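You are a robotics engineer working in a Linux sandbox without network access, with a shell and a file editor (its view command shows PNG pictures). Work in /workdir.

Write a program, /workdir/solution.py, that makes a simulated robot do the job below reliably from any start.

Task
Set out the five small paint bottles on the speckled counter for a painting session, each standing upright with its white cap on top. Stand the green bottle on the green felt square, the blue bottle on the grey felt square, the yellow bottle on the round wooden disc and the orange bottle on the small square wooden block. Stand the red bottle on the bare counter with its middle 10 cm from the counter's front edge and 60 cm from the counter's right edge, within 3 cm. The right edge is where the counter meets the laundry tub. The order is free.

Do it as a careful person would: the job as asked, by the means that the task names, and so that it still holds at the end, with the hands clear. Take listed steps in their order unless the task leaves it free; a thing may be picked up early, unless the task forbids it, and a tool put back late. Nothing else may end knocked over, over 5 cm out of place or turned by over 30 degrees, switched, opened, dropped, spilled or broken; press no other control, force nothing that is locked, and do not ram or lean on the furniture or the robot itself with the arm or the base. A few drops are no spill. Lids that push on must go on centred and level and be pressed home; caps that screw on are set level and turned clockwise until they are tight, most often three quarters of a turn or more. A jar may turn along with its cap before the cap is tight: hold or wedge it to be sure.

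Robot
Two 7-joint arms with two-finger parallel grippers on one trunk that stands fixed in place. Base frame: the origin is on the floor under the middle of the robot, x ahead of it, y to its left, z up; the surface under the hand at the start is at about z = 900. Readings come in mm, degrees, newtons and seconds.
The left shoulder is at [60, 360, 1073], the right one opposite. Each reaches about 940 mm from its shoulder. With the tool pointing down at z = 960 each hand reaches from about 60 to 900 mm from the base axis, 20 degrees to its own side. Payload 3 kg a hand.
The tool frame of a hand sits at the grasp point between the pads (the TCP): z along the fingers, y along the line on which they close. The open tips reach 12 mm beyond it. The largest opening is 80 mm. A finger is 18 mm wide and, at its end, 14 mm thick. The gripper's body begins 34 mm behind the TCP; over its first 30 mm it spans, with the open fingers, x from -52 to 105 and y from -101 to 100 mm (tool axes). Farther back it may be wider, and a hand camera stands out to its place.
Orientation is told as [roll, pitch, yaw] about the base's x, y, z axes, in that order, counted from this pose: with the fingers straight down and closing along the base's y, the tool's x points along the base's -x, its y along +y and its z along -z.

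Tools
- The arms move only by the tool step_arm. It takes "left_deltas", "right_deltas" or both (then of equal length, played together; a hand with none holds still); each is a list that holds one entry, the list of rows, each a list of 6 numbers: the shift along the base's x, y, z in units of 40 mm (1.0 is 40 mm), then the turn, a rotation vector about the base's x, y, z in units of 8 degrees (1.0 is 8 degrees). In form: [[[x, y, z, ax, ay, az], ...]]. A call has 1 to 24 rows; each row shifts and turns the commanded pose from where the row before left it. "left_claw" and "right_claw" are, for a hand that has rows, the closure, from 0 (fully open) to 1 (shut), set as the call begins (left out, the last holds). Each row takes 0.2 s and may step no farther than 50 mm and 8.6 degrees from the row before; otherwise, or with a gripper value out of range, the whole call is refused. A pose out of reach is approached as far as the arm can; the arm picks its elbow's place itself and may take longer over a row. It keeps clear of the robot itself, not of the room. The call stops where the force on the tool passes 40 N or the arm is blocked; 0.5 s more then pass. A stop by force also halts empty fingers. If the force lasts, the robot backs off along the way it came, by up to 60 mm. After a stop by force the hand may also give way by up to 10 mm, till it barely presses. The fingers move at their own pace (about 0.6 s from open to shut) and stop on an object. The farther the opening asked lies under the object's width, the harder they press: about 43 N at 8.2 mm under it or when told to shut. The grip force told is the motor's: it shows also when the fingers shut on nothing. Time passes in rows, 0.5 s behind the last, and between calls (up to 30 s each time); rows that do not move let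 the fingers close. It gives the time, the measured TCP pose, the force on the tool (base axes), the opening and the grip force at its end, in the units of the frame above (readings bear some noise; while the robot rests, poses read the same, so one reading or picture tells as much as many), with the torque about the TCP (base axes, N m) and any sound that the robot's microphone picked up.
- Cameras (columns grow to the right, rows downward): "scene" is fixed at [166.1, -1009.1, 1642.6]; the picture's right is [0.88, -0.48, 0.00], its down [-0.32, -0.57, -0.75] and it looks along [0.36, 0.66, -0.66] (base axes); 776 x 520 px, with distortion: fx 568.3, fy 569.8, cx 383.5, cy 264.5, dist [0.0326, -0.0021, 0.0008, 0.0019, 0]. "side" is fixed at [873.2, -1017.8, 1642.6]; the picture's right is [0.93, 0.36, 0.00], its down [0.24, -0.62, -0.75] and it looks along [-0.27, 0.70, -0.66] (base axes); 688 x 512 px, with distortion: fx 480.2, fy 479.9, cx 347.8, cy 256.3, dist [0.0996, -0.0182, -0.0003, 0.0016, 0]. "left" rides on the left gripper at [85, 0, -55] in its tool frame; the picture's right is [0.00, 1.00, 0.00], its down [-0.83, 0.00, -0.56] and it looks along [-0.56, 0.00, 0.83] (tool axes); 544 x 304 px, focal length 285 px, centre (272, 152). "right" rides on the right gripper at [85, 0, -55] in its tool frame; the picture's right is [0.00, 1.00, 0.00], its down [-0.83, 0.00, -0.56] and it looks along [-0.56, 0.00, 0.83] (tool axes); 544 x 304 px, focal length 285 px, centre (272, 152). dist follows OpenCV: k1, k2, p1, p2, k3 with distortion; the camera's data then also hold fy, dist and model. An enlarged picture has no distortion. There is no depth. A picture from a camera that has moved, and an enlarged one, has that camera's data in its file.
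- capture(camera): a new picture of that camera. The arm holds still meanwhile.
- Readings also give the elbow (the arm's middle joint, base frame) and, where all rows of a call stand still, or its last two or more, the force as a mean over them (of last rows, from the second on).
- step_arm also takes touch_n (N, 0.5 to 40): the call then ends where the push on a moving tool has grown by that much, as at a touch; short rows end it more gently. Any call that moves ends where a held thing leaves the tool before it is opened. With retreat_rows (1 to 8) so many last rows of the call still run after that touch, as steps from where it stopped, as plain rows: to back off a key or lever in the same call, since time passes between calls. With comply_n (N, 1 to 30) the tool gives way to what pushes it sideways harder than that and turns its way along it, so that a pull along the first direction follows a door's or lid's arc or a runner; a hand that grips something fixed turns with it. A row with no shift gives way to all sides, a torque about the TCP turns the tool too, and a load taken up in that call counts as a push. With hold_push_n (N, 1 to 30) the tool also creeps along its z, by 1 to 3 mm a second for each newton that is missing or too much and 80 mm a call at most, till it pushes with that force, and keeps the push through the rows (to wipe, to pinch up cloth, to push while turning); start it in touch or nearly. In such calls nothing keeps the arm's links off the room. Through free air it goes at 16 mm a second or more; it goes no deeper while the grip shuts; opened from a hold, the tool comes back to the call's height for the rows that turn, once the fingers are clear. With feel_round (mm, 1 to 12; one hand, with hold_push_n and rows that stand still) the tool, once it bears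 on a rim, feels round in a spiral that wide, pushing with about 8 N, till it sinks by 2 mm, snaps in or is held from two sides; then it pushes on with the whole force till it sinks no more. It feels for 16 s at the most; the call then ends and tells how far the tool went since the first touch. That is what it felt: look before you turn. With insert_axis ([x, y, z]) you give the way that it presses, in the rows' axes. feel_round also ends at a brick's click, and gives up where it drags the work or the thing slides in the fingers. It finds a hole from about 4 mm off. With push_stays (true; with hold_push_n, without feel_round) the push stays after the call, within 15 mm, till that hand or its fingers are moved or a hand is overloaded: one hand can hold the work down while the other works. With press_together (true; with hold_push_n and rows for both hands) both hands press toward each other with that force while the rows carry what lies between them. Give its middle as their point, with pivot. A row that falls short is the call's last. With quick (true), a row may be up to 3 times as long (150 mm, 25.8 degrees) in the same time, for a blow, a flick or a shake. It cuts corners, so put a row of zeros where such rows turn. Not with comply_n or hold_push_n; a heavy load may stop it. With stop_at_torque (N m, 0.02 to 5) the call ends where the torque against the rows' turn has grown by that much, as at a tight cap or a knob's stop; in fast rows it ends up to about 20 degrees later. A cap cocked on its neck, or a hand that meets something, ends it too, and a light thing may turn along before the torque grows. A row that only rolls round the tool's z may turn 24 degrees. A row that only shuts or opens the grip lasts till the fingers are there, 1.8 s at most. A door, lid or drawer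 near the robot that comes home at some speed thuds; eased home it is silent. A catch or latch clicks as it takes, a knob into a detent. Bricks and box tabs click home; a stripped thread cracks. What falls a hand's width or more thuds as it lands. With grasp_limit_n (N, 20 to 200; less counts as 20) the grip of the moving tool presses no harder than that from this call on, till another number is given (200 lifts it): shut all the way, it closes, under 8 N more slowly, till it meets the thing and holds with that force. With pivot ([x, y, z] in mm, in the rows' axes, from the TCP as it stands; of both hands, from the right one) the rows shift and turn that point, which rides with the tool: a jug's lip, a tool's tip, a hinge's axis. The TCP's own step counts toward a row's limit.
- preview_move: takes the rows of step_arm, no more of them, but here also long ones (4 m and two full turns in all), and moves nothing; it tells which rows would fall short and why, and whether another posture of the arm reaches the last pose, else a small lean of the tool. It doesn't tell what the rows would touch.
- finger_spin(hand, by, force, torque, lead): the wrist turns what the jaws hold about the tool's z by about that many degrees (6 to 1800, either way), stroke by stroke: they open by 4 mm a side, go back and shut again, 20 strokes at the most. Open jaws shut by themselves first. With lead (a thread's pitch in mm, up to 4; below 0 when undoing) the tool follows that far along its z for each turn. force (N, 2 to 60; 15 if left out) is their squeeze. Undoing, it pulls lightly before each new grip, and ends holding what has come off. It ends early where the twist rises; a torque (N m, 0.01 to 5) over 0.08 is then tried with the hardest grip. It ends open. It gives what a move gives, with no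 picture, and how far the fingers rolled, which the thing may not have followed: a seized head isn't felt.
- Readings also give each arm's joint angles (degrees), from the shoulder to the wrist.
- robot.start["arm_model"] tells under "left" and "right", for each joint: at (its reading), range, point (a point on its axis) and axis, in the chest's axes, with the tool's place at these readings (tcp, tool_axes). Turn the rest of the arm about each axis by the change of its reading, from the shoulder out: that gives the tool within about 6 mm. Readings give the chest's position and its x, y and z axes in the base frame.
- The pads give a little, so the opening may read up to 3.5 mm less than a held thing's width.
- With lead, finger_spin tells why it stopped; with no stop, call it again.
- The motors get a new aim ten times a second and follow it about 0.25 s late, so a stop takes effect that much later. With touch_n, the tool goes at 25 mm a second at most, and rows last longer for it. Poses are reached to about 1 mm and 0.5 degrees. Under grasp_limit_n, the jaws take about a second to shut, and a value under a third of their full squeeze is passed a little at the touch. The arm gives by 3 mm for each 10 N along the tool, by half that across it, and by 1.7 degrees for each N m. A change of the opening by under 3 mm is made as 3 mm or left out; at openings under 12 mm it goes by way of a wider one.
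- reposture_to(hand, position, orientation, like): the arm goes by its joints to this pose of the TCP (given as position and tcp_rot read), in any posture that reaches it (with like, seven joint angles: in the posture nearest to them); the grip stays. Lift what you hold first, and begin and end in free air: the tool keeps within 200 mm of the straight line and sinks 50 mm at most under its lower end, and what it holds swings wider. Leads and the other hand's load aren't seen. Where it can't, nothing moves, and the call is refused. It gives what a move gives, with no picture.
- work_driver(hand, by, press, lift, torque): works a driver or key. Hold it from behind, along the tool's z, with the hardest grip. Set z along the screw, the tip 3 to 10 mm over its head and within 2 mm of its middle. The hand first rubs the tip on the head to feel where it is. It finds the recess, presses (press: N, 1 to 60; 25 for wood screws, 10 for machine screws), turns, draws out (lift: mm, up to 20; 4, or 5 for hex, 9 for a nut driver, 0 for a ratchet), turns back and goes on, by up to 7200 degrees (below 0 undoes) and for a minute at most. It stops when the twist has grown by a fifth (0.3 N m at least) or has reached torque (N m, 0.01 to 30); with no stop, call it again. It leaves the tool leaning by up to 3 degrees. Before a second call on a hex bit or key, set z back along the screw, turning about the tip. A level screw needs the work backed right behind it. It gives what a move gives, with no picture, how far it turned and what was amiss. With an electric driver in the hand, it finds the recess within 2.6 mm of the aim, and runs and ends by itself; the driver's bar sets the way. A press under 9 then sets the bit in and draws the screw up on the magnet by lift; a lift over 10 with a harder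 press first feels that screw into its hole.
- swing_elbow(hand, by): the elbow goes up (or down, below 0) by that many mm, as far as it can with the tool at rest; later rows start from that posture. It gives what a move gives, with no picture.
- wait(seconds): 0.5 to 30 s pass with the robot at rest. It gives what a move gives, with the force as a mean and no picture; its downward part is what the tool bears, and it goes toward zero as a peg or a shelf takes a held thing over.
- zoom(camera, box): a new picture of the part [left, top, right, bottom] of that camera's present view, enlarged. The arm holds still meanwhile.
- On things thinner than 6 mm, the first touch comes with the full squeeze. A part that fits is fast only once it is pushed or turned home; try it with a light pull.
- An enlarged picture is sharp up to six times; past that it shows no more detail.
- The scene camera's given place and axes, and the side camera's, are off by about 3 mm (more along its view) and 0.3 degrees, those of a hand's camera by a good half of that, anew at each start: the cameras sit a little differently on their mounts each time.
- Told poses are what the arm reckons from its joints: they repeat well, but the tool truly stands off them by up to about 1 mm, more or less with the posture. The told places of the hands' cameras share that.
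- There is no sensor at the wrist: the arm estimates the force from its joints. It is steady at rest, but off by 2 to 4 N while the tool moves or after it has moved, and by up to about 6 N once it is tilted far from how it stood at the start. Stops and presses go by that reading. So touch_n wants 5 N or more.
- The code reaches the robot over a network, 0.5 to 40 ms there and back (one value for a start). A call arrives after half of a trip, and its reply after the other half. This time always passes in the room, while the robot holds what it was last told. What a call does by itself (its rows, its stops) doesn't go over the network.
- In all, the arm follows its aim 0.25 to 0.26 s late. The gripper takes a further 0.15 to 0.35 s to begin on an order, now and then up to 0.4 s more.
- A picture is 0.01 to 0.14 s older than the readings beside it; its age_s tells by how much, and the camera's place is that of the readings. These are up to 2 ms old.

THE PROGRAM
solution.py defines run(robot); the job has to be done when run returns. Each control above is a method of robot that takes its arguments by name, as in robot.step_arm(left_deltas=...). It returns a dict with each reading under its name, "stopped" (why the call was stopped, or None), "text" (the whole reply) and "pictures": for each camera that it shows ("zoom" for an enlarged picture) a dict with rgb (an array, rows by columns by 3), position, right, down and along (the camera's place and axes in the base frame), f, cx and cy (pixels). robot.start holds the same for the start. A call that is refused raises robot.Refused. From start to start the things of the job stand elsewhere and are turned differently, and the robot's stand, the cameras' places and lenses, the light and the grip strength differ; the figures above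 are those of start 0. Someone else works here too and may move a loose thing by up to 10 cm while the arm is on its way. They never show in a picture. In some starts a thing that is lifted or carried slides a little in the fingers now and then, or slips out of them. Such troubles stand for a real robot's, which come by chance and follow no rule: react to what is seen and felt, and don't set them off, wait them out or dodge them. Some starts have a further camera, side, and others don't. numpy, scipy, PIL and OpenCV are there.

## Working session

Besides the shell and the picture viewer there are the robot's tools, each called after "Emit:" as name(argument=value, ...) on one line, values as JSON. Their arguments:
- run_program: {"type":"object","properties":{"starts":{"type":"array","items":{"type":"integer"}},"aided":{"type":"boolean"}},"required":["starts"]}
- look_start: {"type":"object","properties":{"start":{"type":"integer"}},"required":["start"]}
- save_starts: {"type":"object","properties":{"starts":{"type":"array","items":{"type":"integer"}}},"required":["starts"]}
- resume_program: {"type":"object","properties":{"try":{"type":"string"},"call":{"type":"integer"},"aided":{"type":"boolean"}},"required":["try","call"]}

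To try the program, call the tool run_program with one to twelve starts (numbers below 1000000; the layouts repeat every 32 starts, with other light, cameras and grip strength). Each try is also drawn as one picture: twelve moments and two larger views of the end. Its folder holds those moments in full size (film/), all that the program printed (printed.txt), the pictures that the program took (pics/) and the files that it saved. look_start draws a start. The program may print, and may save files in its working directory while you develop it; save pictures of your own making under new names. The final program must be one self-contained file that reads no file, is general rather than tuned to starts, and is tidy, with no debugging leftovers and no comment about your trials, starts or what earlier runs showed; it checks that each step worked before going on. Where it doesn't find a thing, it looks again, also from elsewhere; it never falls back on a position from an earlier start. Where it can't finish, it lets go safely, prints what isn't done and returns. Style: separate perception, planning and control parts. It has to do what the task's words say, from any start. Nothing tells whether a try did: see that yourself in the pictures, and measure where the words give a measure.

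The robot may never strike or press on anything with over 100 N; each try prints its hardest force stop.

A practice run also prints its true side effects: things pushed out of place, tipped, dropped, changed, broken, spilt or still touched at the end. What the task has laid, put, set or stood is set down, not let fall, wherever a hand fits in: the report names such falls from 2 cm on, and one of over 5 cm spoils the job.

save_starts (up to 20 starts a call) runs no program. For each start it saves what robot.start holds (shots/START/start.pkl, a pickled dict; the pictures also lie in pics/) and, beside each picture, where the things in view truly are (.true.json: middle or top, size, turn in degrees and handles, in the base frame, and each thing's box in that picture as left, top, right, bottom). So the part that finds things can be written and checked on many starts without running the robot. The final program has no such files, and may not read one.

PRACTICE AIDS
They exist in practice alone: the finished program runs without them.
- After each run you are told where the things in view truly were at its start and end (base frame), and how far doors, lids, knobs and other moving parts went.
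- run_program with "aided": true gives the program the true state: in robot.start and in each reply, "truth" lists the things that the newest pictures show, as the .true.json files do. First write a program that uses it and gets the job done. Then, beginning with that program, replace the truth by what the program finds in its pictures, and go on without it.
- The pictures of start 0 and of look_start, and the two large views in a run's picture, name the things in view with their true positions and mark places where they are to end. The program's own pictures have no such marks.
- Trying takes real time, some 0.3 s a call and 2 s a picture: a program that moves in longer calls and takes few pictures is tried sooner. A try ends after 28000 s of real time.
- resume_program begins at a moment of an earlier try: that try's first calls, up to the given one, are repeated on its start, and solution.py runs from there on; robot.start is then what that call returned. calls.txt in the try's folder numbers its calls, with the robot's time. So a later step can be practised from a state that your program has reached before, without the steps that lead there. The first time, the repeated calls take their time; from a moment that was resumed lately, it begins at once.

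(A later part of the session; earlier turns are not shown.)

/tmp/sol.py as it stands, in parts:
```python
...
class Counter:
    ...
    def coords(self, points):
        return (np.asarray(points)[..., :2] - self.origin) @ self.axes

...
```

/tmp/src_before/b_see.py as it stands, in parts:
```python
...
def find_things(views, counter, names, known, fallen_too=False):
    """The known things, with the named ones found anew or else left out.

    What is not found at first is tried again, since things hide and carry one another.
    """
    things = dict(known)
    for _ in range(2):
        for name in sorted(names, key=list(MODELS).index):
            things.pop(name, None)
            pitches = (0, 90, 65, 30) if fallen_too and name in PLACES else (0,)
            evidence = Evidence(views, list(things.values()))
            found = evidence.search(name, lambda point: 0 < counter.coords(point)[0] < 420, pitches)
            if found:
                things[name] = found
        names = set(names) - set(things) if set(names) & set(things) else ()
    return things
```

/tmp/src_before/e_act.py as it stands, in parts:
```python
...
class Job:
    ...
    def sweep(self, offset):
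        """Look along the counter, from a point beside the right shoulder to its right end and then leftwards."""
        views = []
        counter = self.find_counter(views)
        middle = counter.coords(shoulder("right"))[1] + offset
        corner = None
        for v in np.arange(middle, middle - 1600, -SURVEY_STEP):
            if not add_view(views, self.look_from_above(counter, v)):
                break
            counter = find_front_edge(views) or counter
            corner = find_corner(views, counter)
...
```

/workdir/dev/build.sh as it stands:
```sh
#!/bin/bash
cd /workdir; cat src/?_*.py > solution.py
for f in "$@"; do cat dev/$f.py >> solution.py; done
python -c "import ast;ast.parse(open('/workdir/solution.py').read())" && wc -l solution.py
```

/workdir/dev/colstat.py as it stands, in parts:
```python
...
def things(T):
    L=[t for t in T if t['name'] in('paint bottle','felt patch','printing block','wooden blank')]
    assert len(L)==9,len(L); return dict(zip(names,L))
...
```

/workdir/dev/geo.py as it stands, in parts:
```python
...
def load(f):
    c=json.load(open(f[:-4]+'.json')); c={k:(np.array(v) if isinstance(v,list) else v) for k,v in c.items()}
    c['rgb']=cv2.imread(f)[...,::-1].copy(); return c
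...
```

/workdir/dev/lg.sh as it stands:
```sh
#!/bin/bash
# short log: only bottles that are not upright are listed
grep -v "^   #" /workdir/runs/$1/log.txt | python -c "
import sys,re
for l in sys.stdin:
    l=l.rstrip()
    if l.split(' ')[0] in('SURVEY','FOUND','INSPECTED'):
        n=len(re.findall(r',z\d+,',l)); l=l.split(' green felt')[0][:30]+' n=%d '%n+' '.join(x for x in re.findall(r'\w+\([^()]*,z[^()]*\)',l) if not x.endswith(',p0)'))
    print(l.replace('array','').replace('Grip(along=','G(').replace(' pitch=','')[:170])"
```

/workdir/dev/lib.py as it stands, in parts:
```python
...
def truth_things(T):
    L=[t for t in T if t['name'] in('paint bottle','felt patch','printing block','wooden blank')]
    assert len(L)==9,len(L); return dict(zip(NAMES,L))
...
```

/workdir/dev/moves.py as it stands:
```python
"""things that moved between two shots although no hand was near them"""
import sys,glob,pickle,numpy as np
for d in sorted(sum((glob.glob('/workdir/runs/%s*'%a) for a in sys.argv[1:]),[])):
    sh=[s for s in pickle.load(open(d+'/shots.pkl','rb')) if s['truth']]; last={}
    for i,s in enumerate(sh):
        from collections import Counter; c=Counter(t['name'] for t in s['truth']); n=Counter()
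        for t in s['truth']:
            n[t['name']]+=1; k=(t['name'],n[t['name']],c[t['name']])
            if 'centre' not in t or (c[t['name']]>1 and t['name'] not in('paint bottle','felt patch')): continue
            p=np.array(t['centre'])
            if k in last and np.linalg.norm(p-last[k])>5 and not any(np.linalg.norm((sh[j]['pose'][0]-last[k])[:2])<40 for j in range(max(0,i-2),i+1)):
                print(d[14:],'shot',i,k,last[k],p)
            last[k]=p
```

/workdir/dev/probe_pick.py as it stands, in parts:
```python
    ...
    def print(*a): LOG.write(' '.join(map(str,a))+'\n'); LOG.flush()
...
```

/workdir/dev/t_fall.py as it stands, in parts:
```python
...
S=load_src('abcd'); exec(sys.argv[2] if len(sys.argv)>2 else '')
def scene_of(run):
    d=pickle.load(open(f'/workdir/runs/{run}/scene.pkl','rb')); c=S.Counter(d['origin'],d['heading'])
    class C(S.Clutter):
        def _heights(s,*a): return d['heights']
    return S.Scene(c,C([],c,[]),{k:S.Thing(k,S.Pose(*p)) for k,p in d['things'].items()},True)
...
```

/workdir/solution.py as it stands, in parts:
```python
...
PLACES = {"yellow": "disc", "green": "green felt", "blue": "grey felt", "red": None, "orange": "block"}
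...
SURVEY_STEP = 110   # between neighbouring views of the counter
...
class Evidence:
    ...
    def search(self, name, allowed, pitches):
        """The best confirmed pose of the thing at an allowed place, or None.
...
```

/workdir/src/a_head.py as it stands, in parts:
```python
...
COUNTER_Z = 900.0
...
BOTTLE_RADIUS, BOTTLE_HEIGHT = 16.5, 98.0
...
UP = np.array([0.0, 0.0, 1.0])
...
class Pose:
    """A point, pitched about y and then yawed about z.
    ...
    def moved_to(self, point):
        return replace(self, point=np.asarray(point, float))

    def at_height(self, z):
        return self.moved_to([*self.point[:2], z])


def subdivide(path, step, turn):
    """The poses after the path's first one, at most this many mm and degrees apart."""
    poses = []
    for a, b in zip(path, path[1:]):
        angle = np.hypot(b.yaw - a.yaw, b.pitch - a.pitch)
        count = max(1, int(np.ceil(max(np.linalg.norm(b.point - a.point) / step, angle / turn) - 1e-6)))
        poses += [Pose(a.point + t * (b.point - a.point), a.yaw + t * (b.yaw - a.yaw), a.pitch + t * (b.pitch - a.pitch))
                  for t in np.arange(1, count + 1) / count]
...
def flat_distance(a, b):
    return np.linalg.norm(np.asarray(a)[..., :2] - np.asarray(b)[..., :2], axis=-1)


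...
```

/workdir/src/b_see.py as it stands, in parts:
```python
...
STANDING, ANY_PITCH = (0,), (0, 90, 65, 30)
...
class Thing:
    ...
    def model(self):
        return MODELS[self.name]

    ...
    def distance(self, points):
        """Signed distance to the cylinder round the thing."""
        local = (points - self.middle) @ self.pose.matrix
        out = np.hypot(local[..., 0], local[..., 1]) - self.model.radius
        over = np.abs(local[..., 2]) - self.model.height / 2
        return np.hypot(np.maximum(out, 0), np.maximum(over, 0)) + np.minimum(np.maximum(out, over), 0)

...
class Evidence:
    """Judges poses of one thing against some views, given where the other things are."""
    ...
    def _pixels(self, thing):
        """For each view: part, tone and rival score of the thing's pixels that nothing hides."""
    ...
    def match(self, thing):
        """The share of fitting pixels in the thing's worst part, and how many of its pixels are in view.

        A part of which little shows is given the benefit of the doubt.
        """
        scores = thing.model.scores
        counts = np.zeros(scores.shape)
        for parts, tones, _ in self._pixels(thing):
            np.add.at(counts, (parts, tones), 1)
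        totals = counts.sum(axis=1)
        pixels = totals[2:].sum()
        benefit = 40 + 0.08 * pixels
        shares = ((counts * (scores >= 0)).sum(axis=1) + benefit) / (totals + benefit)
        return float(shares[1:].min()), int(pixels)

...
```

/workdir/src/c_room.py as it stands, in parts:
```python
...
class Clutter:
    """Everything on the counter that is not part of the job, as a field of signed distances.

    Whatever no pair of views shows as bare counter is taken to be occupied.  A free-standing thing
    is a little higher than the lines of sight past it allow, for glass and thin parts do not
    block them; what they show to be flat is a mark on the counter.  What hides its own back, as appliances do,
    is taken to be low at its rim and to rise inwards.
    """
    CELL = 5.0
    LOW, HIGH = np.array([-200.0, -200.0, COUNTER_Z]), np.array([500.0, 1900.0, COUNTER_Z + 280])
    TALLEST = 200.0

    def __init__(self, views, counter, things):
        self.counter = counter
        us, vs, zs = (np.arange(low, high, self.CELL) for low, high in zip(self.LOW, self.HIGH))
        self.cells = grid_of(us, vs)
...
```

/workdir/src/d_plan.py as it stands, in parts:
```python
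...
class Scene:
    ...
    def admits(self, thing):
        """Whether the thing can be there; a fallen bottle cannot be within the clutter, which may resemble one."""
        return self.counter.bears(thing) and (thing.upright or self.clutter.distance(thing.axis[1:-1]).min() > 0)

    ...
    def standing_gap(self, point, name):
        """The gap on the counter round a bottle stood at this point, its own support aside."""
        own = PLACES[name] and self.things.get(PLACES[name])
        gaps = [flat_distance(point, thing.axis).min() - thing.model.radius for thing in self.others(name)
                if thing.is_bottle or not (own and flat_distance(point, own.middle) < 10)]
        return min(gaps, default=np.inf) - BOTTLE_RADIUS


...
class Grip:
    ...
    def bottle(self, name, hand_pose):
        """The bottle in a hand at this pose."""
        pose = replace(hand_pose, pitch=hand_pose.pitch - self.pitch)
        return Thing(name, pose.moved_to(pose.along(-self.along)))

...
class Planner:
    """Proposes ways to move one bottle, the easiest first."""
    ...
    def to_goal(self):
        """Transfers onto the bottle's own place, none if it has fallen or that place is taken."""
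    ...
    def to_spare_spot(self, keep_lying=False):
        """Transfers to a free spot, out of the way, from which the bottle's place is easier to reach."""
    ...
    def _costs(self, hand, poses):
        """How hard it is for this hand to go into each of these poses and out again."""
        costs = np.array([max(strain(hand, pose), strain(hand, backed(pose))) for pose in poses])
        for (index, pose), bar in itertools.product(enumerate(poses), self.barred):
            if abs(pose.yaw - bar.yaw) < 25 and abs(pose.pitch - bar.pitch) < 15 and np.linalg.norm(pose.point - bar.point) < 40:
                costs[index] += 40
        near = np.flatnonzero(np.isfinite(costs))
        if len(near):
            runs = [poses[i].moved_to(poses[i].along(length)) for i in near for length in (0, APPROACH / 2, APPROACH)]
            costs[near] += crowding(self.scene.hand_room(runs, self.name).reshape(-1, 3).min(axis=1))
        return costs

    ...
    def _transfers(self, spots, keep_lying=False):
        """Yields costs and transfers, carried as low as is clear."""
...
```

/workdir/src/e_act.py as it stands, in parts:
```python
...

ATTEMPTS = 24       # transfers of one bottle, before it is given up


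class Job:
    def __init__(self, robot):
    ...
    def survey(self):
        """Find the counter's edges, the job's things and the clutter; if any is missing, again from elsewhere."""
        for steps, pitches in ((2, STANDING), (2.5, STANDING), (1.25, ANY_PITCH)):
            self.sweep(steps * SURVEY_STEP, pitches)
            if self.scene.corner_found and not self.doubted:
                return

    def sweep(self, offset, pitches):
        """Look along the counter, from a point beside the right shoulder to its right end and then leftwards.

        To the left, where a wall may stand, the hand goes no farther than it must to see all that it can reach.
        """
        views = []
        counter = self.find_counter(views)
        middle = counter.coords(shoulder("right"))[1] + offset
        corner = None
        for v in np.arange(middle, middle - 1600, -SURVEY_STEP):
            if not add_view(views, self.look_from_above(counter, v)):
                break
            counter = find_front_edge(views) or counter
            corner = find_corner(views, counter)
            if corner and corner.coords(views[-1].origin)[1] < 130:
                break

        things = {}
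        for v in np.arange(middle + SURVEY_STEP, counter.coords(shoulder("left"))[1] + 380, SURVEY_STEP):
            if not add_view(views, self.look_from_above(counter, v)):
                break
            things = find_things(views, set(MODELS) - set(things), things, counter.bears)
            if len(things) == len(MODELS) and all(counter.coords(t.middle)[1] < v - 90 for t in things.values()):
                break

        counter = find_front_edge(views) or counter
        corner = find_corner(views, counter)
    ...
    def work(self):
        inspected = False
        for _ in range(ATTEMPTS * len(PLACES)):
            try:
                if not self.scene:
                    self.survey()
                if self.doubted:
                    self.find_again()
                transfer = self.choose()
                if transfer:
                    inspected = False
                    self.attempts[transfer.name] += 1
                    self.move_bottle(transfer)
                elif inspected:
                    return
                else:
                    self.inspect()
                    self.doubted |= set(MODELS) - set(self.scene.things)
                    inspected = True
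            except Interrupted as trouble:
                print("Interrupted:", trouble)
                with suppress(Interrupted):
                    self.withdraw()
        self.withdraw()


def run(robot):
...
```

```bash
cd /workdir && for r in 14 26 31 20; do echo "== $r"; grep -E "STAGED|SWEPT|FIND_AGAIN|PRINT" runs/016_start$r/log.txt | cut -c1-150; done; python dev/ev.py 016 2>&1 | cut -c1-200; awk 'length>130{print FILENAME": "FNR": "length}' src/*.py; python -m pyflakes --version 2>&1 | head -1
```

```text
== 14
STAGED blind {'name': 'green felt', 'sweeps': 2}
SWEPT (np.float64(113.65068769683779), np.float64(1431.052844931356)) {'green felt'}
SWEPT (np.float64(54.14996319980174), np.float64(1376.1426095048867)) {'green felt'}
SWEPT (np.float64(45.07285348059952), np.float64(1295.3790639746528)) set()
PRINT All five bottles stand on their places.
PRINT calls 261 shots 78 clock 350.6 cpu 70
== 26
STAGED blind {'name': 'green', 'sweeps': 2}
SWEPT (np.float64(93.79480771914018), np.float64(1524.7980386999893)) {'green'}
SWEPT (np.float64(39.76122753138461), np.float64(1468.4658582780257)) {'green'}
SWEPT (np.float64(121.76930568159389), np.float64(1222.5728650528388)) set()
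PRINT All five bottles stand on their places.
PRINT calls 277 shots 83 clock 379.1 cpu 73
== 31
STAGED blind {'name': 'grey felt', 'sweeps': 1}
SWEPT (np.float64(98.24801859736908), np.float64(1307.8515867896162)) {'grey felt'}
SWEPT (np.float64(46.50484306817645), np.float64(1255.7099826651875)) set()
PRINT Interrupted: stopped in row 5 (left hand): the held thing left the tool; the commanded pose is now the measured one
FIND_AGAIN {'red'}
PRINT All five bottles stand on their places.
PRINT calls 300 shots 81 clock 419.0 cpu 52
== 20
STAGED blind {'name': 'disc', 'sweeps': 2}
SWEPT (np.float64(99.97052327636723), np.float64(1310.8630939198963)) {'block', 'disc'}
SWEPT (np.float64(43.91630810058488), np.float64(1363.603032059448)) {'block', 'disc'}
SWEPT (np.float64(127.64918808080121), np.float64(1227.6426257659932)) set()
PRINT All five bottles stand on their places.
PRINT calls 262 shots 77 clock 375.7 cpu 79
016_start14 g0/z55 b1/z55 y1/z57 o3/z73 r17/z49  
016_start20 g3/z55 b2/z55 y0/z57 o3/z73 r5/z49  
016_start26 g2/z55 b2/z55 y1/z57 o1/z73 r3/z49  
016_start31 g1/z55 b3/z55 y0/z57 o3/z73 r2/z49  ['stopped in row 5 (left hand): the held thing left the tool; the commanded pose is now the measured one']
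python3.13: No module named pyflakes
```

```bash
cd /workdir && ls shots | tr '\n' ' '; ls shots/0 shots/0/pics 2>/dev/null | head -20; python - <<'E'
import sys,glob,json,pickle,os; sys.path.insert(0,'/workdir/dev')
from lib import *
T={}
for d in glob.glob('shots/*'):
    for f in glob.glob(d+'/**/*.true.json',recursive=True):
        j=json.load(open(f)); j=j if isinstance(j,list) else j.get('things',j.get('truth'))
        try: T[int(d.split('/')[-1])%32]=truth_things(j)
        except Exception as e: pass
print(len(T),'layouts with truth')
n=0; worst=[]
for f in sorted(glob.glob('runs/0*/scene.pkl')):
    run=f.split('/')[1]; k=int(run.split('start')[1])%32
    if k not in T or run.startswith('013'): continue
    d=pickle.load(open(f,'rb')); n+=1
    e={a:np.linalg.norm(p[0][:2]-np.array(T[k][a]['centre'])[:2]) for a,p in d['things'].items()}
    worst.append((round(max(e.values()),1),max(e,key=e.get),run,len(e)))
print(n,sorted(worst)[::-1][:8])
E
```

```text
0 1 10 11 12 13 14 15 16 17 18 19 2 20 21 22 23 24 25 26 27 28 29 3 30 31 4 5 6 7 8 9 shots/0:
pics
start.pkl

shots/0/pics:
000_left.json
000_left.png
000_left.true.json
000_right.json
000_right.png
000_right.true.json
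000_scene.json
000_scene.png
000_scene.true.json
000_side.json
000_side.png
000_side.true.json
32 layouts with truth
44 [(np.float64(7.3), 'green felt', '011_start9', 9), (np.float64(6.9), 'green felt', '010_start9', 9), (np.float64(6.8), 'green felt', '009_start5', 9), (np.float64(5.8), 'green felt', '014_start117', 9), (np.float64(5.6), 'green felt', '014_start126', 9), (np.float64(5.3), 'green felt', '014_start127', 9), (np.float64(4.8), 'blue', '009_start2', 9), (np.float64(4.7), 'green felt', '012_start13', 9)]
```

```bash
cd /workdir && python dev/moves.py 016 | head -5; python - <<'E'
def edit(p,*pairs):
    s=open(p).read()
    for a,b in pairs:
        assert s.count(a)==1,(p,a,s.count(a)); s=s.replace(a,b)
    open(p,'w').write(s)
edit('src/e_act.py',
('''ATTEMPTS = 24       # transfers of one bottle, before it is given up
''','''ATTEMPTS = 24       # transfers of one bottle, before it is given up
SETBACKS = 4        # interruptions between transfers, before the job is given up
LEFTMOST = 380      # past the left shoulder: from there the camera sees all that the arm can reach
'''),
('''        """Find the counter's edges, the job's things and the clutter; if any is missing, again from elsewhere."""
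''','''        """Find the counter's edges, the job's things and the clutter.

        If any is missing, look again from elsewhere, and at last for fallen bottles too.
        """
'''),
('''        """Look along the counter, from a point beside the right shoulder to its right end and then leftwards.

        To the left, where a wall may stand, the hand goes no farther than it must to see all that it can reach.
        """
''','''        """Look along the counter, from a point beside the right shoulder to its right end and then leftwards."""
'''),
('''[1] + 380, SURVEY_STEP)''','''[1] + LEFTMOST, SURVEY_STEP)'''),
('''        inspected = False
        for _ in range(ATTEMPTS * len(PLACES)):
            try:
''','''        """Move bottles until an inspection shows nothing more that can be done."""
        inspected, setbacks = False, 0
        for _ in range(ATTEMPTS * len(PLACES)):
            transfer = None
            try:
'''),
('''                print("Interrupted:", trouble)
                with suppress(Interrupted):
''','''                print("Interrupted:", trouble)
                setbacks += transfer is None
                if setbacks == SETBACKS:
                    break
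                with suppress(Interrupted):
'''))
edit('src/c_room.py',
('''    Whatever no pair of views shows as bare counter is taken to be occupied.  A free-standing thing
    is a little higher than the lines of sight past it allow, for glass and thin parts do not
    block them; what they show to be flat is a mark on the counter.  What hides its own back, as appliances do,
    is taken to be low at its rim and to rise inwards.
''','''    Whatever no pair of views shows as bare counter is taken to be occupied.  A free-standing thing
    is a little higher than the lines of sight past it allow, for glass and thin parts do not
    block them; what they show to be flat is a mark on the counter.  What hides its own back, as
    appliances do, is taken to be low at its rim and to rise inwards.
'''))
E
dev/build.sh; python - <<'E'
import ast,re
s=open('/workdir/solution.py').read(); t=ast.parse(s)
names=set()
for n in ast.walk(t):
    if isinstance(n,(ast.FunctionDef,ast.ClassDef)): names.add(n.name)
    elif isinstance(n,ast.alias): names.add(n.asname or n.name)
    elif isinstance(n,ast.Name) and isinstance(n.ctx,ast.Store): names.add(n.id)
    elif isinstance(n,ast.Attribute) and isinstance(n.ctx,ast.Store): names.add(n.attr)
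    elif isinstance(n,ast.arg): names.add(n.arg)
print('used once:',[k for k in names if len(re.findall(r'\b'+re.escape(k)+r'\b',s))<2])
for f in ast.walk(t):
    if isinstance(f,ast.FunctionDef):
        st={n.id for n in ast.walk(f) if isinstance(n,ast.Name) and isinstance(n.ctx,ast.Store)}|{a.arg for a in f.args.args}
        ld={n.id for n in ast.walk(f) if isinstance(n,ast.Name) and isinstance(n.ctx,ast.Load)}
        if st-ld-{'_','self'}: print(f.name,st-ld-{'_','self'})
print('long:',[(i+1,len(l)) for i,l in enumerate(s.split('\n')) if len(l)>120])
print([l for l in s.split('\n') if re.search(r'open\(|truth|pickle|imwrite|\btrial|aided',l)])
E
```

```text
016_start31 shot 53 ('paint bottle', 5, 5) [571. -22. 916.] [599.  13. 993.]
1426 solution.py
used once: []
long: [(72, 121), (392, 122), (490, 121), (804, 124), (870, 126), (883, 123), (887, 130), (910, 129), (972, 126), (1041, 130), (1077, 123), (1217, 121), (1219, 129), (1256, 130)]
['                    trial = thing.nudged(move * signed)', '                    gain = self.gain(trial)', '                        thing, best = trial, gain']
```

```bash
cd /workdir && dev/lg.sh 016_start31 | sed -n 1,16p | cut -c1-140; awk 'length>120{print FILENAME":"FNR":"$0}' src/*.py
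```

```text
STAGED blind {'name': 'grey felt', 'sweeps': 1}
SWEPT (np.float64(98.24801859736908), np.float64(1307.8515867896162)) {'grey felt'}
SWEPT (np.float64(46.50484306817645), np.float64(1255.7099826651875)) set()
SURVEY cpu 42 Counter(origin=a n=9 
CHOSE cpu 0.8 ('green', 'left', 'G73,0', '[587 262 973 y-0 p0]', '[753 402 979 y0 p0]', 'z1024', ([27., 28.]))
CHOSE cpu 0.7 ('blue', 'left', 'G73,0', '[701 288 973 y50 p0]', '[598 371 979 y50 p0]', 'z1024', ([44., 21.]))
CHOSE cpu 0.7 ('yellow', 'right', 'G73,0', '[579 -150 973 y-40 p0]', '[592 -270 981 y-70 p0]', 'z1026', ([25., 23.]))
CHOSE cpu 0.6 ('red', 'left', 'G73,0', '[620 136 973 y-30 p0]', '[629 -79 973 y-30 p0]', 'z1018', ([105.,  44.]))
PRINT Interrupted: stopped in row 5 (left hand): the held thing left the tool; the commanded pose is now the measured one
FIND_AGAIN {'red'}
FOUND cpu 2 n=9 red(42,658,z916,y171,p90)
CHOSE cpu 0.2 ('red', 'right', 'G68,-50', '[552 -19 920 y171 p40]', '[599 9 968 y80 p-50]', 'z1013', ([129.,  36.]))
CHOSE cpu 0.6 ('red', 'right', 'G73,0', '[597 8 973 y-20 p0]', '[629 -79 973 y-20 p0]', 'z1018', ([103.,  36.]))
CHOSE cpu 0.1 ('orange', 'right', 'G73,-30', '[661 -169 973 y30 p-30]', '[705 128 997 y30 p-30]', 'z1042', ([19., 52.]))
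CHOSE cpu 0.0 None
INSPECTED set() n=9 
src/a_head.py:72:        poses += [Pose(a.point + t * (b.point - a.point), a.yaw + t * (b.yaw - a.yaw), a.pitch + t * (b.pitch - a.pitch))
src/b_see.py:288:        return sum(float((thing.model.scores[parts, tones] - claim).sum()) for parts, tones, claim in self._pixels(thing))
src/b_see.py:386:            found = Evidence(views, list(things.values())).search(name, allowed, pitches if name in PLACES else STANDING)
src/d_plan.py:185:    return Thing(bottle.name, Pose(np.r_[pose.point[:2], COUNTER_Z + BOTTLE_RADIUS], pose.yaw + 180 * (pose.pitch < 0), 90))
src/d_plan.py:251:        yield from self._transfers([(spot, cost + 2 * max(0, 20 - gap)) for (spot, cost), gap in zip(spots, gaps) if gap > 4])
src/d_plan.py:264:            gap = min(scene.standing_gap(spot, self.name), scene.clutter.distance(spot[None] + 20 * UP)[0] - BOTTLE_RADIUS,
src/d_plan.py:268:                spots.append((spot, (flat_distance(here, spot) + flat_distance(spot, goal)) / 30 + onward + max(0, 50 - gap) / 4))
src/d_plan.py:291:            if abs(pose.yaw - bar.yaw) < 25 and abs(pose.pitch - bar.pitch) < 15 and np.linalg.norm(pose.point - bar.point) < 40:
src/d_plan.py:353:        carry = [Pose(np.r_[point[:2], z], pick.yaw + t * (place.yaw - pick.yaw), pick.pitch + t * (place.pitch - pick.pitch))
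src/e_act.py:44:            corners = [np.linalg.norm(a.point - 2 * b.point + c.point) + abs(c.yaw - a.yaw) + flat_distance(a.point, c.point) / 10
src/e_act.py:80:        self.reading = self.robot.step_arm(**{self.hand + "_deltas": [[[0.0] * 6]], self.hand + "_claw": 1 - opening / 80})
src/e_act.py:220:            return thing.name in lately and flat_distance(thing.middle, lately[thing.name]) < 160 and scene.admits(thing)
src/e_act.py:222:        near = {round(scene.counter.coords(point)[1] / 45) * 45 + offset for point in lately.values() for offset in (-90, 0, 90)}
src/e_act.py:259:            pick, place = ((transfer.hand, *pose.point.round(), pose.yaw, pose.pitch) for pose in (transfer.pick, transfer.place))
```

```bash
cd /workdir && python - <<'E'
def edit(p,*pairs):
    s=open(p).read()
    for a,b in pairs:
        assert s.count(a)==1,(p,a,s.count(a)); s=s.replace(a,b)
    open(p,'w').write(s)
edit('src/a_head.py',
('''        poses += [Pose(a.point + t * (b.point - a.point), a.yaw + t * (b.yaw - a.yaw), a.pitch + t * (b.pitch - a.pitch))
                  for t in np.arange(1, count + 1) / count]
''','''        poses += [a.towards(b, share) for share in np.arange(1, count + 1) / count]
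'''),
('''        return self.moved_to([*self.point[:2], z])
''','''        return self.moved_to([*self.point[:2], z])

    def towards(self, other, share):
        return Pose(self.point + share * (other.point - self.point), self.yaw + share * (other.yaw - self.yaw),
                    self.pitch + share * (other.pitch - self.pitch))

    def resembles(self, other):
        return (np.linalg.norm(self.point - other.point) < 40
                and abs(self.yaw - other.yaw) < 25 and abs(self.pitch - other.pitch) < 15)
'''))
edit('src/b_see.py',
('''        return sum(float((thing.model.scores[parts, tones] - claim).sum()) for parts, tones, claim in self._pixels(thing))
''','''        scores = thing.model.scores
        return sum(float((scores[parts, tones] - claim).sum()) for parts, tones, claim in self._pixels(thing))
'''),
('''            found = Evidence(views, list(things.values())).search(name, allowed, pitches if name in PLACES else STANDING)
''','''            evidence = Evidence(views, list(things.values()))
            found = evidence.search(name, allowed, pitches if name in PLACES else STANDING)
'''))
edit('src/d_plan.py',
('''    return Thing(bottle.name, Pose(np.r_[pose.point[:2], COUNTER_Z + BOTTLE_RADIUS], pose.yaw + 180 * (pose.pitch < 0), 90))
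''','''    lying = Pose(pose.point, pose.yaw + 180 * (pose.pitch < 0), 90)
    return Thing(bottle.name, lying.at_height(COUNTER_Z + BOTTLE_RADIUS))
'''),
('''        yield from self._transfers([(spot, cost + 2 * max(0, 20 - gap)) for (spot, cost), gap in zip(spots, gaps) if gap > 4])
''','''        free = [(spot, cost + 2 * max(0, 20 - gap)) for (spot, cost), gap in zip(spots, gaps) if gap > 4]
        yield from self._transfers(free)
'''),
('''            gap = min(scene.standing_gap(spot, self.name), scene.clutter.distance(spot[None] + 20 * UP)[0] - BOTTLE_RADIUS,
''','''            gap = min(scene.standing_gap(spot, self.name),
                      scene.clutter.distance(spot[None] + 20 * UP)[0] - BOTTLE_RADIUS,
'''),
('''                spots.append((spot, (flat_distance(here, spot) + flat_distance(spot, goal)) / 30 + onward + max(0, 50 - gap) / 4))
''','''                way = flat_distance(here, spot) + flat_distance(spot, goal)
                spots.append((spot, way / 30 + onward + max(0, 50 - gap) / 4))
'''),
('''        for (index, pose), bar in itertools.product(enumerate(poses), self.barred):
            if abs(pose.yaw - bar.yaw) < 25 and abs(pose.pitch - bar.pitch) < 15 and np.linalg.norm(pose.point - bar.point) < 40:
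                costs[index] += 40
''','''        costs += [40 * sum(map(pose.resembles, self.barred)) for pose in poses]
'''),
('''        carry = [Pose(np.r_[point[:2], z], pick.yaw + t * (place.yaw - pick.yaw), pick.pitch + t * (place.pitch - pick.pitch))
                 for point, t in zip(route, np.linspace(0, 1, len(route)))]
''','''        carry = [pick.towards(place, share).moved_to([*point[:2], z])
                 for point, share in zip(route, np.linspace(0, 1, len(route)))]
'''))
edit('src/e_act.py',
('''            corners = [np.linalg.norm(a.point - 2 * b.point + c.point) + abs(c.yaw - a.yaw) + flat_distance(a.point, c.point) / 10
                       for a, b, c in zip(poses, poses[1:], poses[2:])]
''','''            corners = [np.linalg.norm(a.point - 2 * b.point + c.point) + abs(c.yaw - a.yaw)
                       + flat_distance(a.point, c.point) / 10 for a, b, c in zip(poses, poses[1:], poses[2:])]
'''),
('''        self.reading = self.robot.step_arm(**{self.hand + "_deltas": [[[0.0] * 6]], self.hand + "_claw": 1 - opening / 80})
''','''        self.robot.step_arm(**{self.hand + "_deltas": [[[0.0] * 6]], self.hand + "_claw": 1 - opening / 80})
'''),
('''            return thing.name in lately and flat_distance(thing.middle, lately[thing.name]) < 160 and scene.admits(thing)
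''','''            last_seen = lately.get(thing.name)
            return last_seen is not None and flat_distance(thing.middle, last_seen) < 160 and scene.admits(thing)
'''),
('''        near = {round(scene.counter.coords(point)[1] / 45) * 45 + offset for point in lately.values() for offset in (-90, 0, 90)}
''','''        near = {round(scene.counter.coords(point)[1] / 45) * 45 + offset
                for point in lately.values() for offset in (-90, 0, 90)}
'''),
('''            pick, place = ((transfer.hand, *pose.point.round(), pose.yaw, pose.pitch) for pose in (transfer.pick, transfer.place))
''','''            pick, place = ((transfer.hand, *pose.point.round(), pose.yaw, pose.pitch)
                           for pose in (transfer.pick, transfer.place))
'''))
E
awk 'length>120{print FILENAME":"FNR}' src/*.py; python dev/t_fall.py 4 | cut -c1-300; python - <<'E'
import sys; sys.path.insert(0,'/workdir/dev'); sys.argv=sys.argv[:1]
from t_fall import *
sc=scene_of('016_start31')
for barred in ([],):
    P=S.Planner(sc,'red',barred); c,t=next(P.to_goal()); print(c,t.pick,t.place,len(t.carry))
    P=S.Planner(sc,'red',[t.pick]); c,t=next(P.to_goal()); print(c,t.pick,t.place,len(t.carry))
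    c,t=next(P.to_spare_spot()); print(c,t.place)
print(S.Planner(sc,'red',[])._costs('left',[]))
E
dev/build.sh tail sc_move
```

```text
Counter({'lay': 20, 'blockers': 16, 'stand': 8})
[]
9.064374192413739 Pose(point=array([620.06647258, 136.45532303, 973.        ]), yaw=-79.99999999999994, pitch=0) Pose(point=array([628.66787177, -79.13057022, 973.        ]), yaw=-80.0, pitch=0) 15
9.343689133999634 Pose(point=array([620.06647258, 136.45532303, 973.        ]), yaw=-49.99999999999994, pitch=0) Pose(point=array([628.66787177, -79.13057022, 973.        ]), yaw=-80.0, pitch=0) 15
7.420860324908813 Pose(point=array([598.44870321,  46.41745579, 973.        ]), yaw=-19.999999999999957, pitch=0)
[]
1513 solution.py
```

Emit:
run_program(starts=[17,18,25,28], aided=true)

```text
start 17: the program ran to its end; ended at 581 s after 393 calls; force stops 0; side effects: none; picture: runs/017_start17/film.png
truly, at the start (base frame, mm): paint bottle middle [665.0, 206.0, 949.0], turned -40.0 degrees; felt patch middle [783.0, 361.0, 903.0], turned -11.0 degrees; paint bottle middle [770.0, 230.0, 949.0], turned 0.0 degrees; felt patch middle [640.0, 335.0, 903.0], turned 52.0 degrees; paint bottle middle [648.0, -192.0, 949.0], turned 83.0 degrees; wooden blank middle [626.0, -309.0, 904.0], turned -45.0 degrees; paint bottle middle [724.0, -221.0, 949.0], turned 63.0 degrees; printing block middle [740.0, 132.0, 912.0], turned -17.0 degrees; paint bottle middle [692.0, 3.0, 949.0], turned -28.0 degrees; dye counter top top [700.0, -110.0, 900.0], turned -90.0 degrees; hot plate dial middle [757.0, -320.0, 939.0], turned to 0.0 degrees (shut 0.0, open 160.0); dye pot middle [910.0, -270.0, 1035.0], turned -90.0 degrees; magnifier light middle [662.0, 456.0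, 969.0], turned -90.0 degrees; magnifier light switch middle [662.0, 462.0, 920.0], turned to -10.0 degrees (shut -10.0, open 10.0); ultrasonic cleaner start key middle [854.0, 10.0, 942.0], slid to -0.0 (shut 0.0, open 3.0); spare battery middle [780.0, 440.0, 925.0], turned 0.0 degrees
truly, at the end (base frame, mm): paint bottle middle [785.0, 362.0, 955.0], turned -40.0 degrees; felt patch middle [783.0, 361.0, 903.0], turned -11.0 degrees; paint bottle middle [639.0, 337.0, 955.0], turned 20.0 degrees; felt patch middle [640.0, 335.0, 903.0], turned 52.0 degrees; paint bottle middle [629.0, -308.0, 957.0], turned 87.0 degrees; wooden blank middle [626.0, -309.0, 904.0], turned -45.0 degrees; paint bottle middle [742.0, 131.0, 973.0], turned 83.0 degrees; printing block middle [740.0, 132.0, 912.0], turned -17.0 degrees; paint bottle middle [682.0, -128.0, 949.0], turned 10.0 degrees; dye counter top top [700.0, -110.0, 900.0], turned -90.0 degrees; magnifier light middle [662.0, 456.0, 969.0], turned -90.0 degrees; magnifier light switch middle [662.0, 462.0, 920.0], turned to -10.0 degrees (shut -10.0, open 10.0); spare battery middle [780.0, 440.0, 925.0], turned 0.0 degrees; flat battery middle [780.0, 480.0, 925.0], turned 0.0 degrees; batik wax pot dial middle [852.0, 290.0, 932.0], turned to 0.0 degrees (shut 0.0, open 140.0); batik wax pot middle [935.0, 290.0, 955.0], turned -90.0 degrees
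truly, parts that move: hot plate dial turns from 0 (shut) to 160 (open) degrees: 0 at the start, 0 to 0 on the way, 0 at the end; magnifier light switch turns from -10 (shut) to 10 (open) degrees: -10 at the start, -10 to -10 on the way, -10 at the end; ultrasonic cleaner start key slides from 0 (shut) to 3 (open) mm: -0 at the start, -0 to -0 on the way, -0 at the end; batik wax pot dial turns from 0 (shut) to 140 (open) degrees: 0 at the start, 0 to 0 on the way, 0 at the end; ultrasonic cleaner lid turns from 0 (shut) to 95 (open) degrees: -0 at the start, -0 to -0 on the way, -0 at the end; wool wash bottle pump slides from 0 (shut) to 16 (open) mm: -0 at the start, -0 to -0 on the way, -0 at the end; kettle switch turns from 0 (shut) to 14 (open) degrees: 0 at the start, 0 to 0 on the way, 0 at the end; kettle lid turns from 0 (shut) to 82 (open) degrees: -0 at the start, -0 to -0 on the way, -0 at the end
STAGED move green felt [-22.   4.]
STAGED move disc [ 85. -27.]
STAGED move green [ 2. 27.]
Interrupted: not where expected: green
Interrupted: stopped in row 4 (right hand): the held thing left the tool; the commanded pose is now the measured one
Interrupted: stopped in row 8 (left hand): the held thing left the tool; the commanded pose is now the measured one
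Interrupted: stopped in row 8 (left hand): the held thing left the tool; the commanded pose is now the measured one
Interrupted: stopped in row 6 (right hand): the held thing left the tool; the commanded pose is now the measured one
Interrupted: stopped in row 10 (right hand): the held thing left the tool; the commanded pose is now the measured one
All five bottles stand on their places.
calls 393 shots 96 clock 581.3 cpu 53

start 18: the program ran to its end; ended at 362 s after 262 calls; force stops 0; side effects: none; picture: runs/017_start18/film.png
truly, at the start (base frame, mm): paint bottle middle [580.0, 270.0, 949.0], turned 0.0 degrees; felt patch middle [758.0, 403.0, 903.0], turned -3.0 degrees; paint bottle middle [720.0, 280.0, 949.0], turned 0.0 degrees; felt patch middle [623.0, 378.0, 903.0], turned -125.0 degrees; paint bottle middle [573.0, -131.0, 949.0], turned -38.0 degrees; wooden blank middle [573.0, -267.0, 904.0], turned -108.0 degrees; paint bottle middle [681.0, -161.0, 949.0], turned 155.0 degrees; printing block middle [735.0, 197.0, 912.0], turned -101.0 degrees; paint bottle middle [640.0, 52.0, 949.0], turned -168.0 degrees; dye counter top top [650.0, -60.0, 900.0], turned -90.0 degrees; dye pot middle [860.0, -220.0, 1035.0], turned -90.0 degrees; magnifier light middle [612.0, 506.0, 969.0], turned -90.0 degrees; hot plate dial middle [707.0, -270.0, 939.0], turned to 0.0 degrees (shut 0.0, open 160.0); magnifier light switch middle [612.0, 512.0, 920.0], turned to -10.0 degrees (shut -10.0, open 10.0); spare battery middle [730.0, 490.0, 925.0], turned 0.0 degrees; hot plate middle [852.0, -220.0, 941.0], turned -90.0 degrees
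truly, at the end (base frame, mm): paint bottle middle [757.0, 401.0, 955.0], turned 0.0 degrees; felt patch middle [758.0, 403.0, 903.0], turned -3.0 degrees; paint bottle middle [625.0, 378.0, 955.0], turned 40.0 degrees; felt patch middle [623.0, 378.0, 903.0], turned -125.0 degrees; paint bottle middle [574.0, -266.0, 957.0], turned -39.0 degrees; wooden blank middle [573.0, -267.0, 904.0], turned -108.0 degrees; paint bottle middle [736.0, 195.0, 973.0], turned 155.0 degrees; printing block middle [735.0, 197.0, 912.0], turned -101.0 degrees; paint bottle middle [626.0, -84.0, 949.0], turned -168.0 degrees; dye counter top top [650.0, -60.0, 900.0], turned -90.0 degrees; magnifier light middle [612.0, 506.0, 969.0], turned -90.0 degrees; magnifier light switch middle [612.0, 512.0, 920.0], turned to -10.0 degrees (shut -10.0, open 10.0); spare battery middle [730.0, 490.0, 925.0], turned 0.0 degrees; flat battery middle [730.0, 530.0, 925.0], turned 0.0 degrees; batik wax pot dial middle [802.0, 340.0, 932.0], turned to 0.0 degrees (shut 0.0, open 140.0); batik wax pot middle [885.0, 340.0, 955.0], turned -90.0 degrees
truly, parts that move: hot plate dial turns from 0 (shut) to 160 (open) degrees: 0 at the start, 0 to 0 on the way, 0 at the end; magnifier light switch turns from -10 (shut) to 10 (open) degrees: -10 at the start, -10 to -10 on the way, -10 at the end; ultrasonic cleaner start key slides from 0 (shut) to 3 (open) mm: -0 at the start, -0 to -0 on the way, -0 at the end; ultrasonic cleaner lid turns from 0 (shut) to 95 (open) degrees: -0 at the start, -0 to -0 on the way, -0 at the end; batik wax pot dial turns from 0 (shut) to 140 (open) degrees: 0 at the start, 0 to 0 on the way, 0 at the end; wool wash bottle pump slides from 0 (shut) to 16 (open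) mm: -0 at the start, -0 to -0 on the way, -0 at the end; kettle switch turns from 0 (shut) to 14 (open) degrees: 0 at the start, 0 to 0 on the way, 0 at the end; kettle lid turns from 0 (shut) to 82 (open) degrees: -0 at the start, -0 to -0 on the way, -0 at the end
STAGED move green [47.  7.]
STAGED move yellow [-25.  16.]
STAGED move block [38. 49.]
Interrupted: not where expected: yellow
Interrupted: stopped in row 1 (right hand): the held thing left the tool; the commanded pose is now the measured one
Interrupted: stopped in row 5 (right hand): the held thing left the tool; the commanded pose is now the measured one
All five bottles stand on their places.
calls 262 shots 68 clock 361.8 cpu 43

start 25: the program ran to its end; ended at 306 s after 237 calls; force stops 0; side effects: none; picture: runs/017_start25/film.png
truly, at the start (base frame, mm): paint bottle middle [575.0, 230.0, 949.0], turned 27.0 degrees; felt patch middle [730.0, 357.0, 903.0], turned 95.0 degrees; paint bottle middle [720.0, 230.0, 949.0], turned 0.0 degrees; felt patch middle [600.0, 320.0, 903.0], turned 0.0 degrees; paint bottle middle [575.0, -218.0, 949.0], turned 165.0 degrees; wooden blank middle [622.0, -307.0, 904.0], turned -118.0 degrees; paint bottle middle [653.0, -209.0, 949.0], turned 7.0 degrees; printing block middle [651.0, 210.0, 912.0], turned 87.0 degrees; paint bottle middle [613.0, 96.0, 949.0], turned -113.0 degrees; dye counter top top [650.0, -110.0, 900.0], turned -90.0 degrees; magnifier light middle [612.0, 456.0, 969.0], turned -90.0 degrees; magnifier light switch middle [612.0, 462.0, 920.0], turned to -10.0 degrees (shut -10.0, open 10.0); spare battery middle [730.0, 440.0, 925.0], turned 0.0 degrees; flat battery middle [730.0, 480.0, 925.0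], turned 0.0 degrees; batik wax pot dial middle [802.0, 290.0, 932.0], turned to 0.0 degrees (shut 0.0, open 140.0); hot plate dial middle [707.0, -320.0, 939.0], turned to 0.0 degrees (shut 0.0, open 160.0)
truly, at the end (base frame, mm): paint bottle middle [731.0, 357.0, 955.0], turned 26.0 degrees; felt patch middle [730.0, 357.0, 903.0], turned 95.0 degrees; paint bottle middle [601.0, 322.0, 955.0], turned 49.0 degrees; felt patch middle [600.0, 320.0, 903.0], turned 0.0 degrees; paint bottle middle [623.0, -308.0, 957.0], turned 125.0 degrees; wooden blank middle [622.0, -307.0, 904.0], turned -118.0 degrees; paint bottle middle [654.0, 211.0, 973.0], turned 7.0 degrees; printing block middle [651.0, 210.0, 912.0], turned 87.0 degrees; paint bottle middle [626.0, -134.0, 949.0], turned -113.0 degrees; dye counter top top [650.0, -110.0, 900.0], turned -90.0 degrees; magnifier light middle [612.0, 456.0, 969.0], turned -90.0 degrees; magnifier light switch middle [612.0, 462.0, 920.0], turned to -10.0 degrees (shut -10.0, open 10.0); spare battery middle [730.0, 440.0, 925.0], turned 0.0 degrees; flat battery middle [730.0, 480.0, 925.0], turned 0.0 degrees; batik wax pot dial middle [802.0, 290.0, 932.0], turned to 0.0 degrees (shut 0.0, open 140.0); batik wax pot middle [885.0, 290.0, 955.0], turned -90.0 degrees
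truly, parts that move: magnifier light switch turns from -10 (shut) to 10 (open) degrees: -10 at the start, -10 to -10 on the way, -10 at the end; batik wax pot dial turns from 0 (shut) to 140 (open) degrees: 0 at the start, 0 to 0 on the way, 0 at the end; hot plate dial turns from 0 (shut) to 160 (open) degrees: 0 at the start, 0 to 0 on the way, 0 at the end; ultrasonic cleaner start key slides from 0 (shut) to 3 (open) mm: -0 at the start, -0 to -0 on the way, -0 at the end; ultrasonic cleaner lid turns from 0 (shut) to 95 (open) degrees: -0 at the start, -0 to -0 on the way, -0 at the end; wool wash bottle pump slides from 0 (shut) to 16 (open) mm: -0 at the start, -0 to -0 on the way, -0 at the end; kettle switch turns from 0 (shut) to 14 (open) degrees: 0 at the start, 0 to 0 on the way, 0 at the end; dye tools drawer slides from 0 (shut) to 328 (open) mm: 0 at the start, 0 to 0 on the way, 0 at the end
STAGED move yellow [ 38. -19.]
STAGED move blue [31.  4.]
STAGED move grey felt [ 3. 13.]
Interrupted: not where expected: blue
Interrupted: not where expected: grey felt
Interrupted: not where expected: yellow
All five bottles stand on their places.
calls 237 shots 64 clock 305.6 cpu 31

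start 28: the program ran to its end; ended at 270 s after 194 calls; force stops 0; side effects: none; picture: runs/017_start28/film.png
truly, at the start (base frame, mm): paint bottle middle [564.0, 254.0, 949.0], turned 23.0 degrees; felt patch middle [697.0, 362.0, 903.0], turned -11.0 degrees; paint bottle middle [686.0, 276.0, 949.0], turned -9.0 degrees; felt patch middle [588.0, 163.0, 903.0], turned 170.0 degrees; paint bottle middle [549.0, -166.0, 949.0], turned -32.0 degrees; wooden blank middle [590.0, -250.0, 904.0], turned 0.0 degrees; paint bottle middle [632.0, -170.0, 949.0], turned -36.0 degrees; printing block middle [655.0, -24.0, 912.0], turned 160.0 degrees; paint bottle middle [580.0, 70.0, 949.0], turned 0.0 degrees; dye counter top top [600.0, -60.0, 900.0], turned -90.0 degrees; hot plate dial middle [657.0, -270.0, 939.0], turned to 0.0 degrees (shut 0.0, open 160.0); dye jug middle [570.0, -420.0, 972.0], turned -90.0 degrees; dye pot middle [810.0, -220.0, 1035.0], turned -90.0 degrees; batik wax pot dial middle [752.0, 340.0, 932.0], turned to 0.0 degrees (shut 0.0, open 140.0); magnifier light middle [562.0, 506.0, 969.0], turned -90.0 degrees; magnifier light switch middle [562.0, 512.0, 920.0], turned to -10.0 degrees (shut -10.0, open 10.0)
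truly, at the end (base frame, mm): paint bottle middle [700.0, 361.0, 955.0], turned 23.0 degrees; felt patch middle [697.0, 362.0, 903.0], turned -11.0 degrees; paint bottle middle [589.0, 166.0, 955.0], turned -9.0 degrees; felt patch middle [588.0, 163.0, 903.0], turned 170.0 degrees; paint bottle middle [590.0, -250.0, 957.0], turned -31.0 degrees; wooden blank middle [590.0, -250.0, 904.0], turned 0.0 degrees; paint bottle middle [657.0, -22.0, 973.0], turned -36.0 degrees; printing block middle [655.0, -24.0, 912.0], turned 159.0 degrees; paint bottle middle [581.0, -84.0, 949.0], turned 0.0 degrees; dye counter top top [600.0, -60.0, 900.0], turned -90.0 degrees; magnifier light middle [562.0, 506.0, 969.0], turned -90.0 degrees; magnifier light switch middle [562.0, 512.0, 920.0], turned to -10.0 degrees (shut -10.0, open 10.0); spare battery middle [680.0, 490.0, 925.0], turned 0.0 degrees; batik wax pot dial middle [752.0, 340.0, 932.0], turned to 0.0 degrees (shut 0.0, open 140.0); flat battery middle [680.0, 530.0, 925.0], turned 0.0 degrees; batik wax pot middle [835.0, 340.0, 955.0], turned -90.0 degrees
truly, parts that move: hot plate dial turns from 0 (shut) to 160 (open) degrees: 0 at the start, 0 to 0 on the way, 0 at the end; batik wax pot dial turns from 0 (shut) to 140 (open) degrees: 0 at the start, 0 to 0 on the way, 0 at the end; magnifier light switch turns from -10 (shut) to 10 (open) degrees: -10 at the start, -10 to -10 on the way, -10 at the end; ultrasonic cleaner start key slides from 0 (shut) to 3 (open) mm: -0 at the start, -0 to -0 on the way, -0 at the end; wool wash bottle pump slides from 0 (shut) to 16 (open) mm: -0 at the start, -0 to -0 on the way, -0 at the end; kettle switch turns from 0 (shut) to 14 (open) degrees: 0 at the start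, 0 to 0 on the way, 0 at the end; kettle lid turns from 0 (shut) to 82 (open) degrees: -0 at the start, -0 to -0 on the way, -0 at the end; ultrasonic cleaner lid turns from 0 (shut) to 95 (open) degrees: -0 at the start, -0 to -0 on the way, -0 at the end
STAGED move red [-12.   6.]
STAGED move green felt [-36.  30.]
STAGED move yellow [11. 71.]
Interrupted: not where expected: green felt
Interrupted: not where expected: yellow
All five bottles stand on their places.
calls 194 shots 52 clock 270.3 cpu 28
```

```bash
cd /workdir && dev/build.sh && tail -22 solution.py && grep -c "harness\|STAGED" solution.py; md5sum solution.py
```

```text
1440 solution.py
                    self.doubted |= set(MODELS) - set(self.scene.things)
                    inspected = True
            except Interrupted as trouble:
                print("Interrupted:", trouble)
                setbacks += transfer is None
                if setbacks == SETBACKS:
                    break
                with suppress(Interrupted):
                    self.withdraw()
        self.withdraw()


def run(robot):
    job = Job(robot)
    try:
        job.work()
    except Interrupted as trouble:
        print("Stopped:", trouble)
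    for name in job.unfinished():
        print(f"Not done: the {name} bottle is not known to stand on its place.")
    if not job.unfinished():
        print("All five bottles stand on their places.")
0
b9d1fec20608d159798812b81cb9493c  solution.py
```

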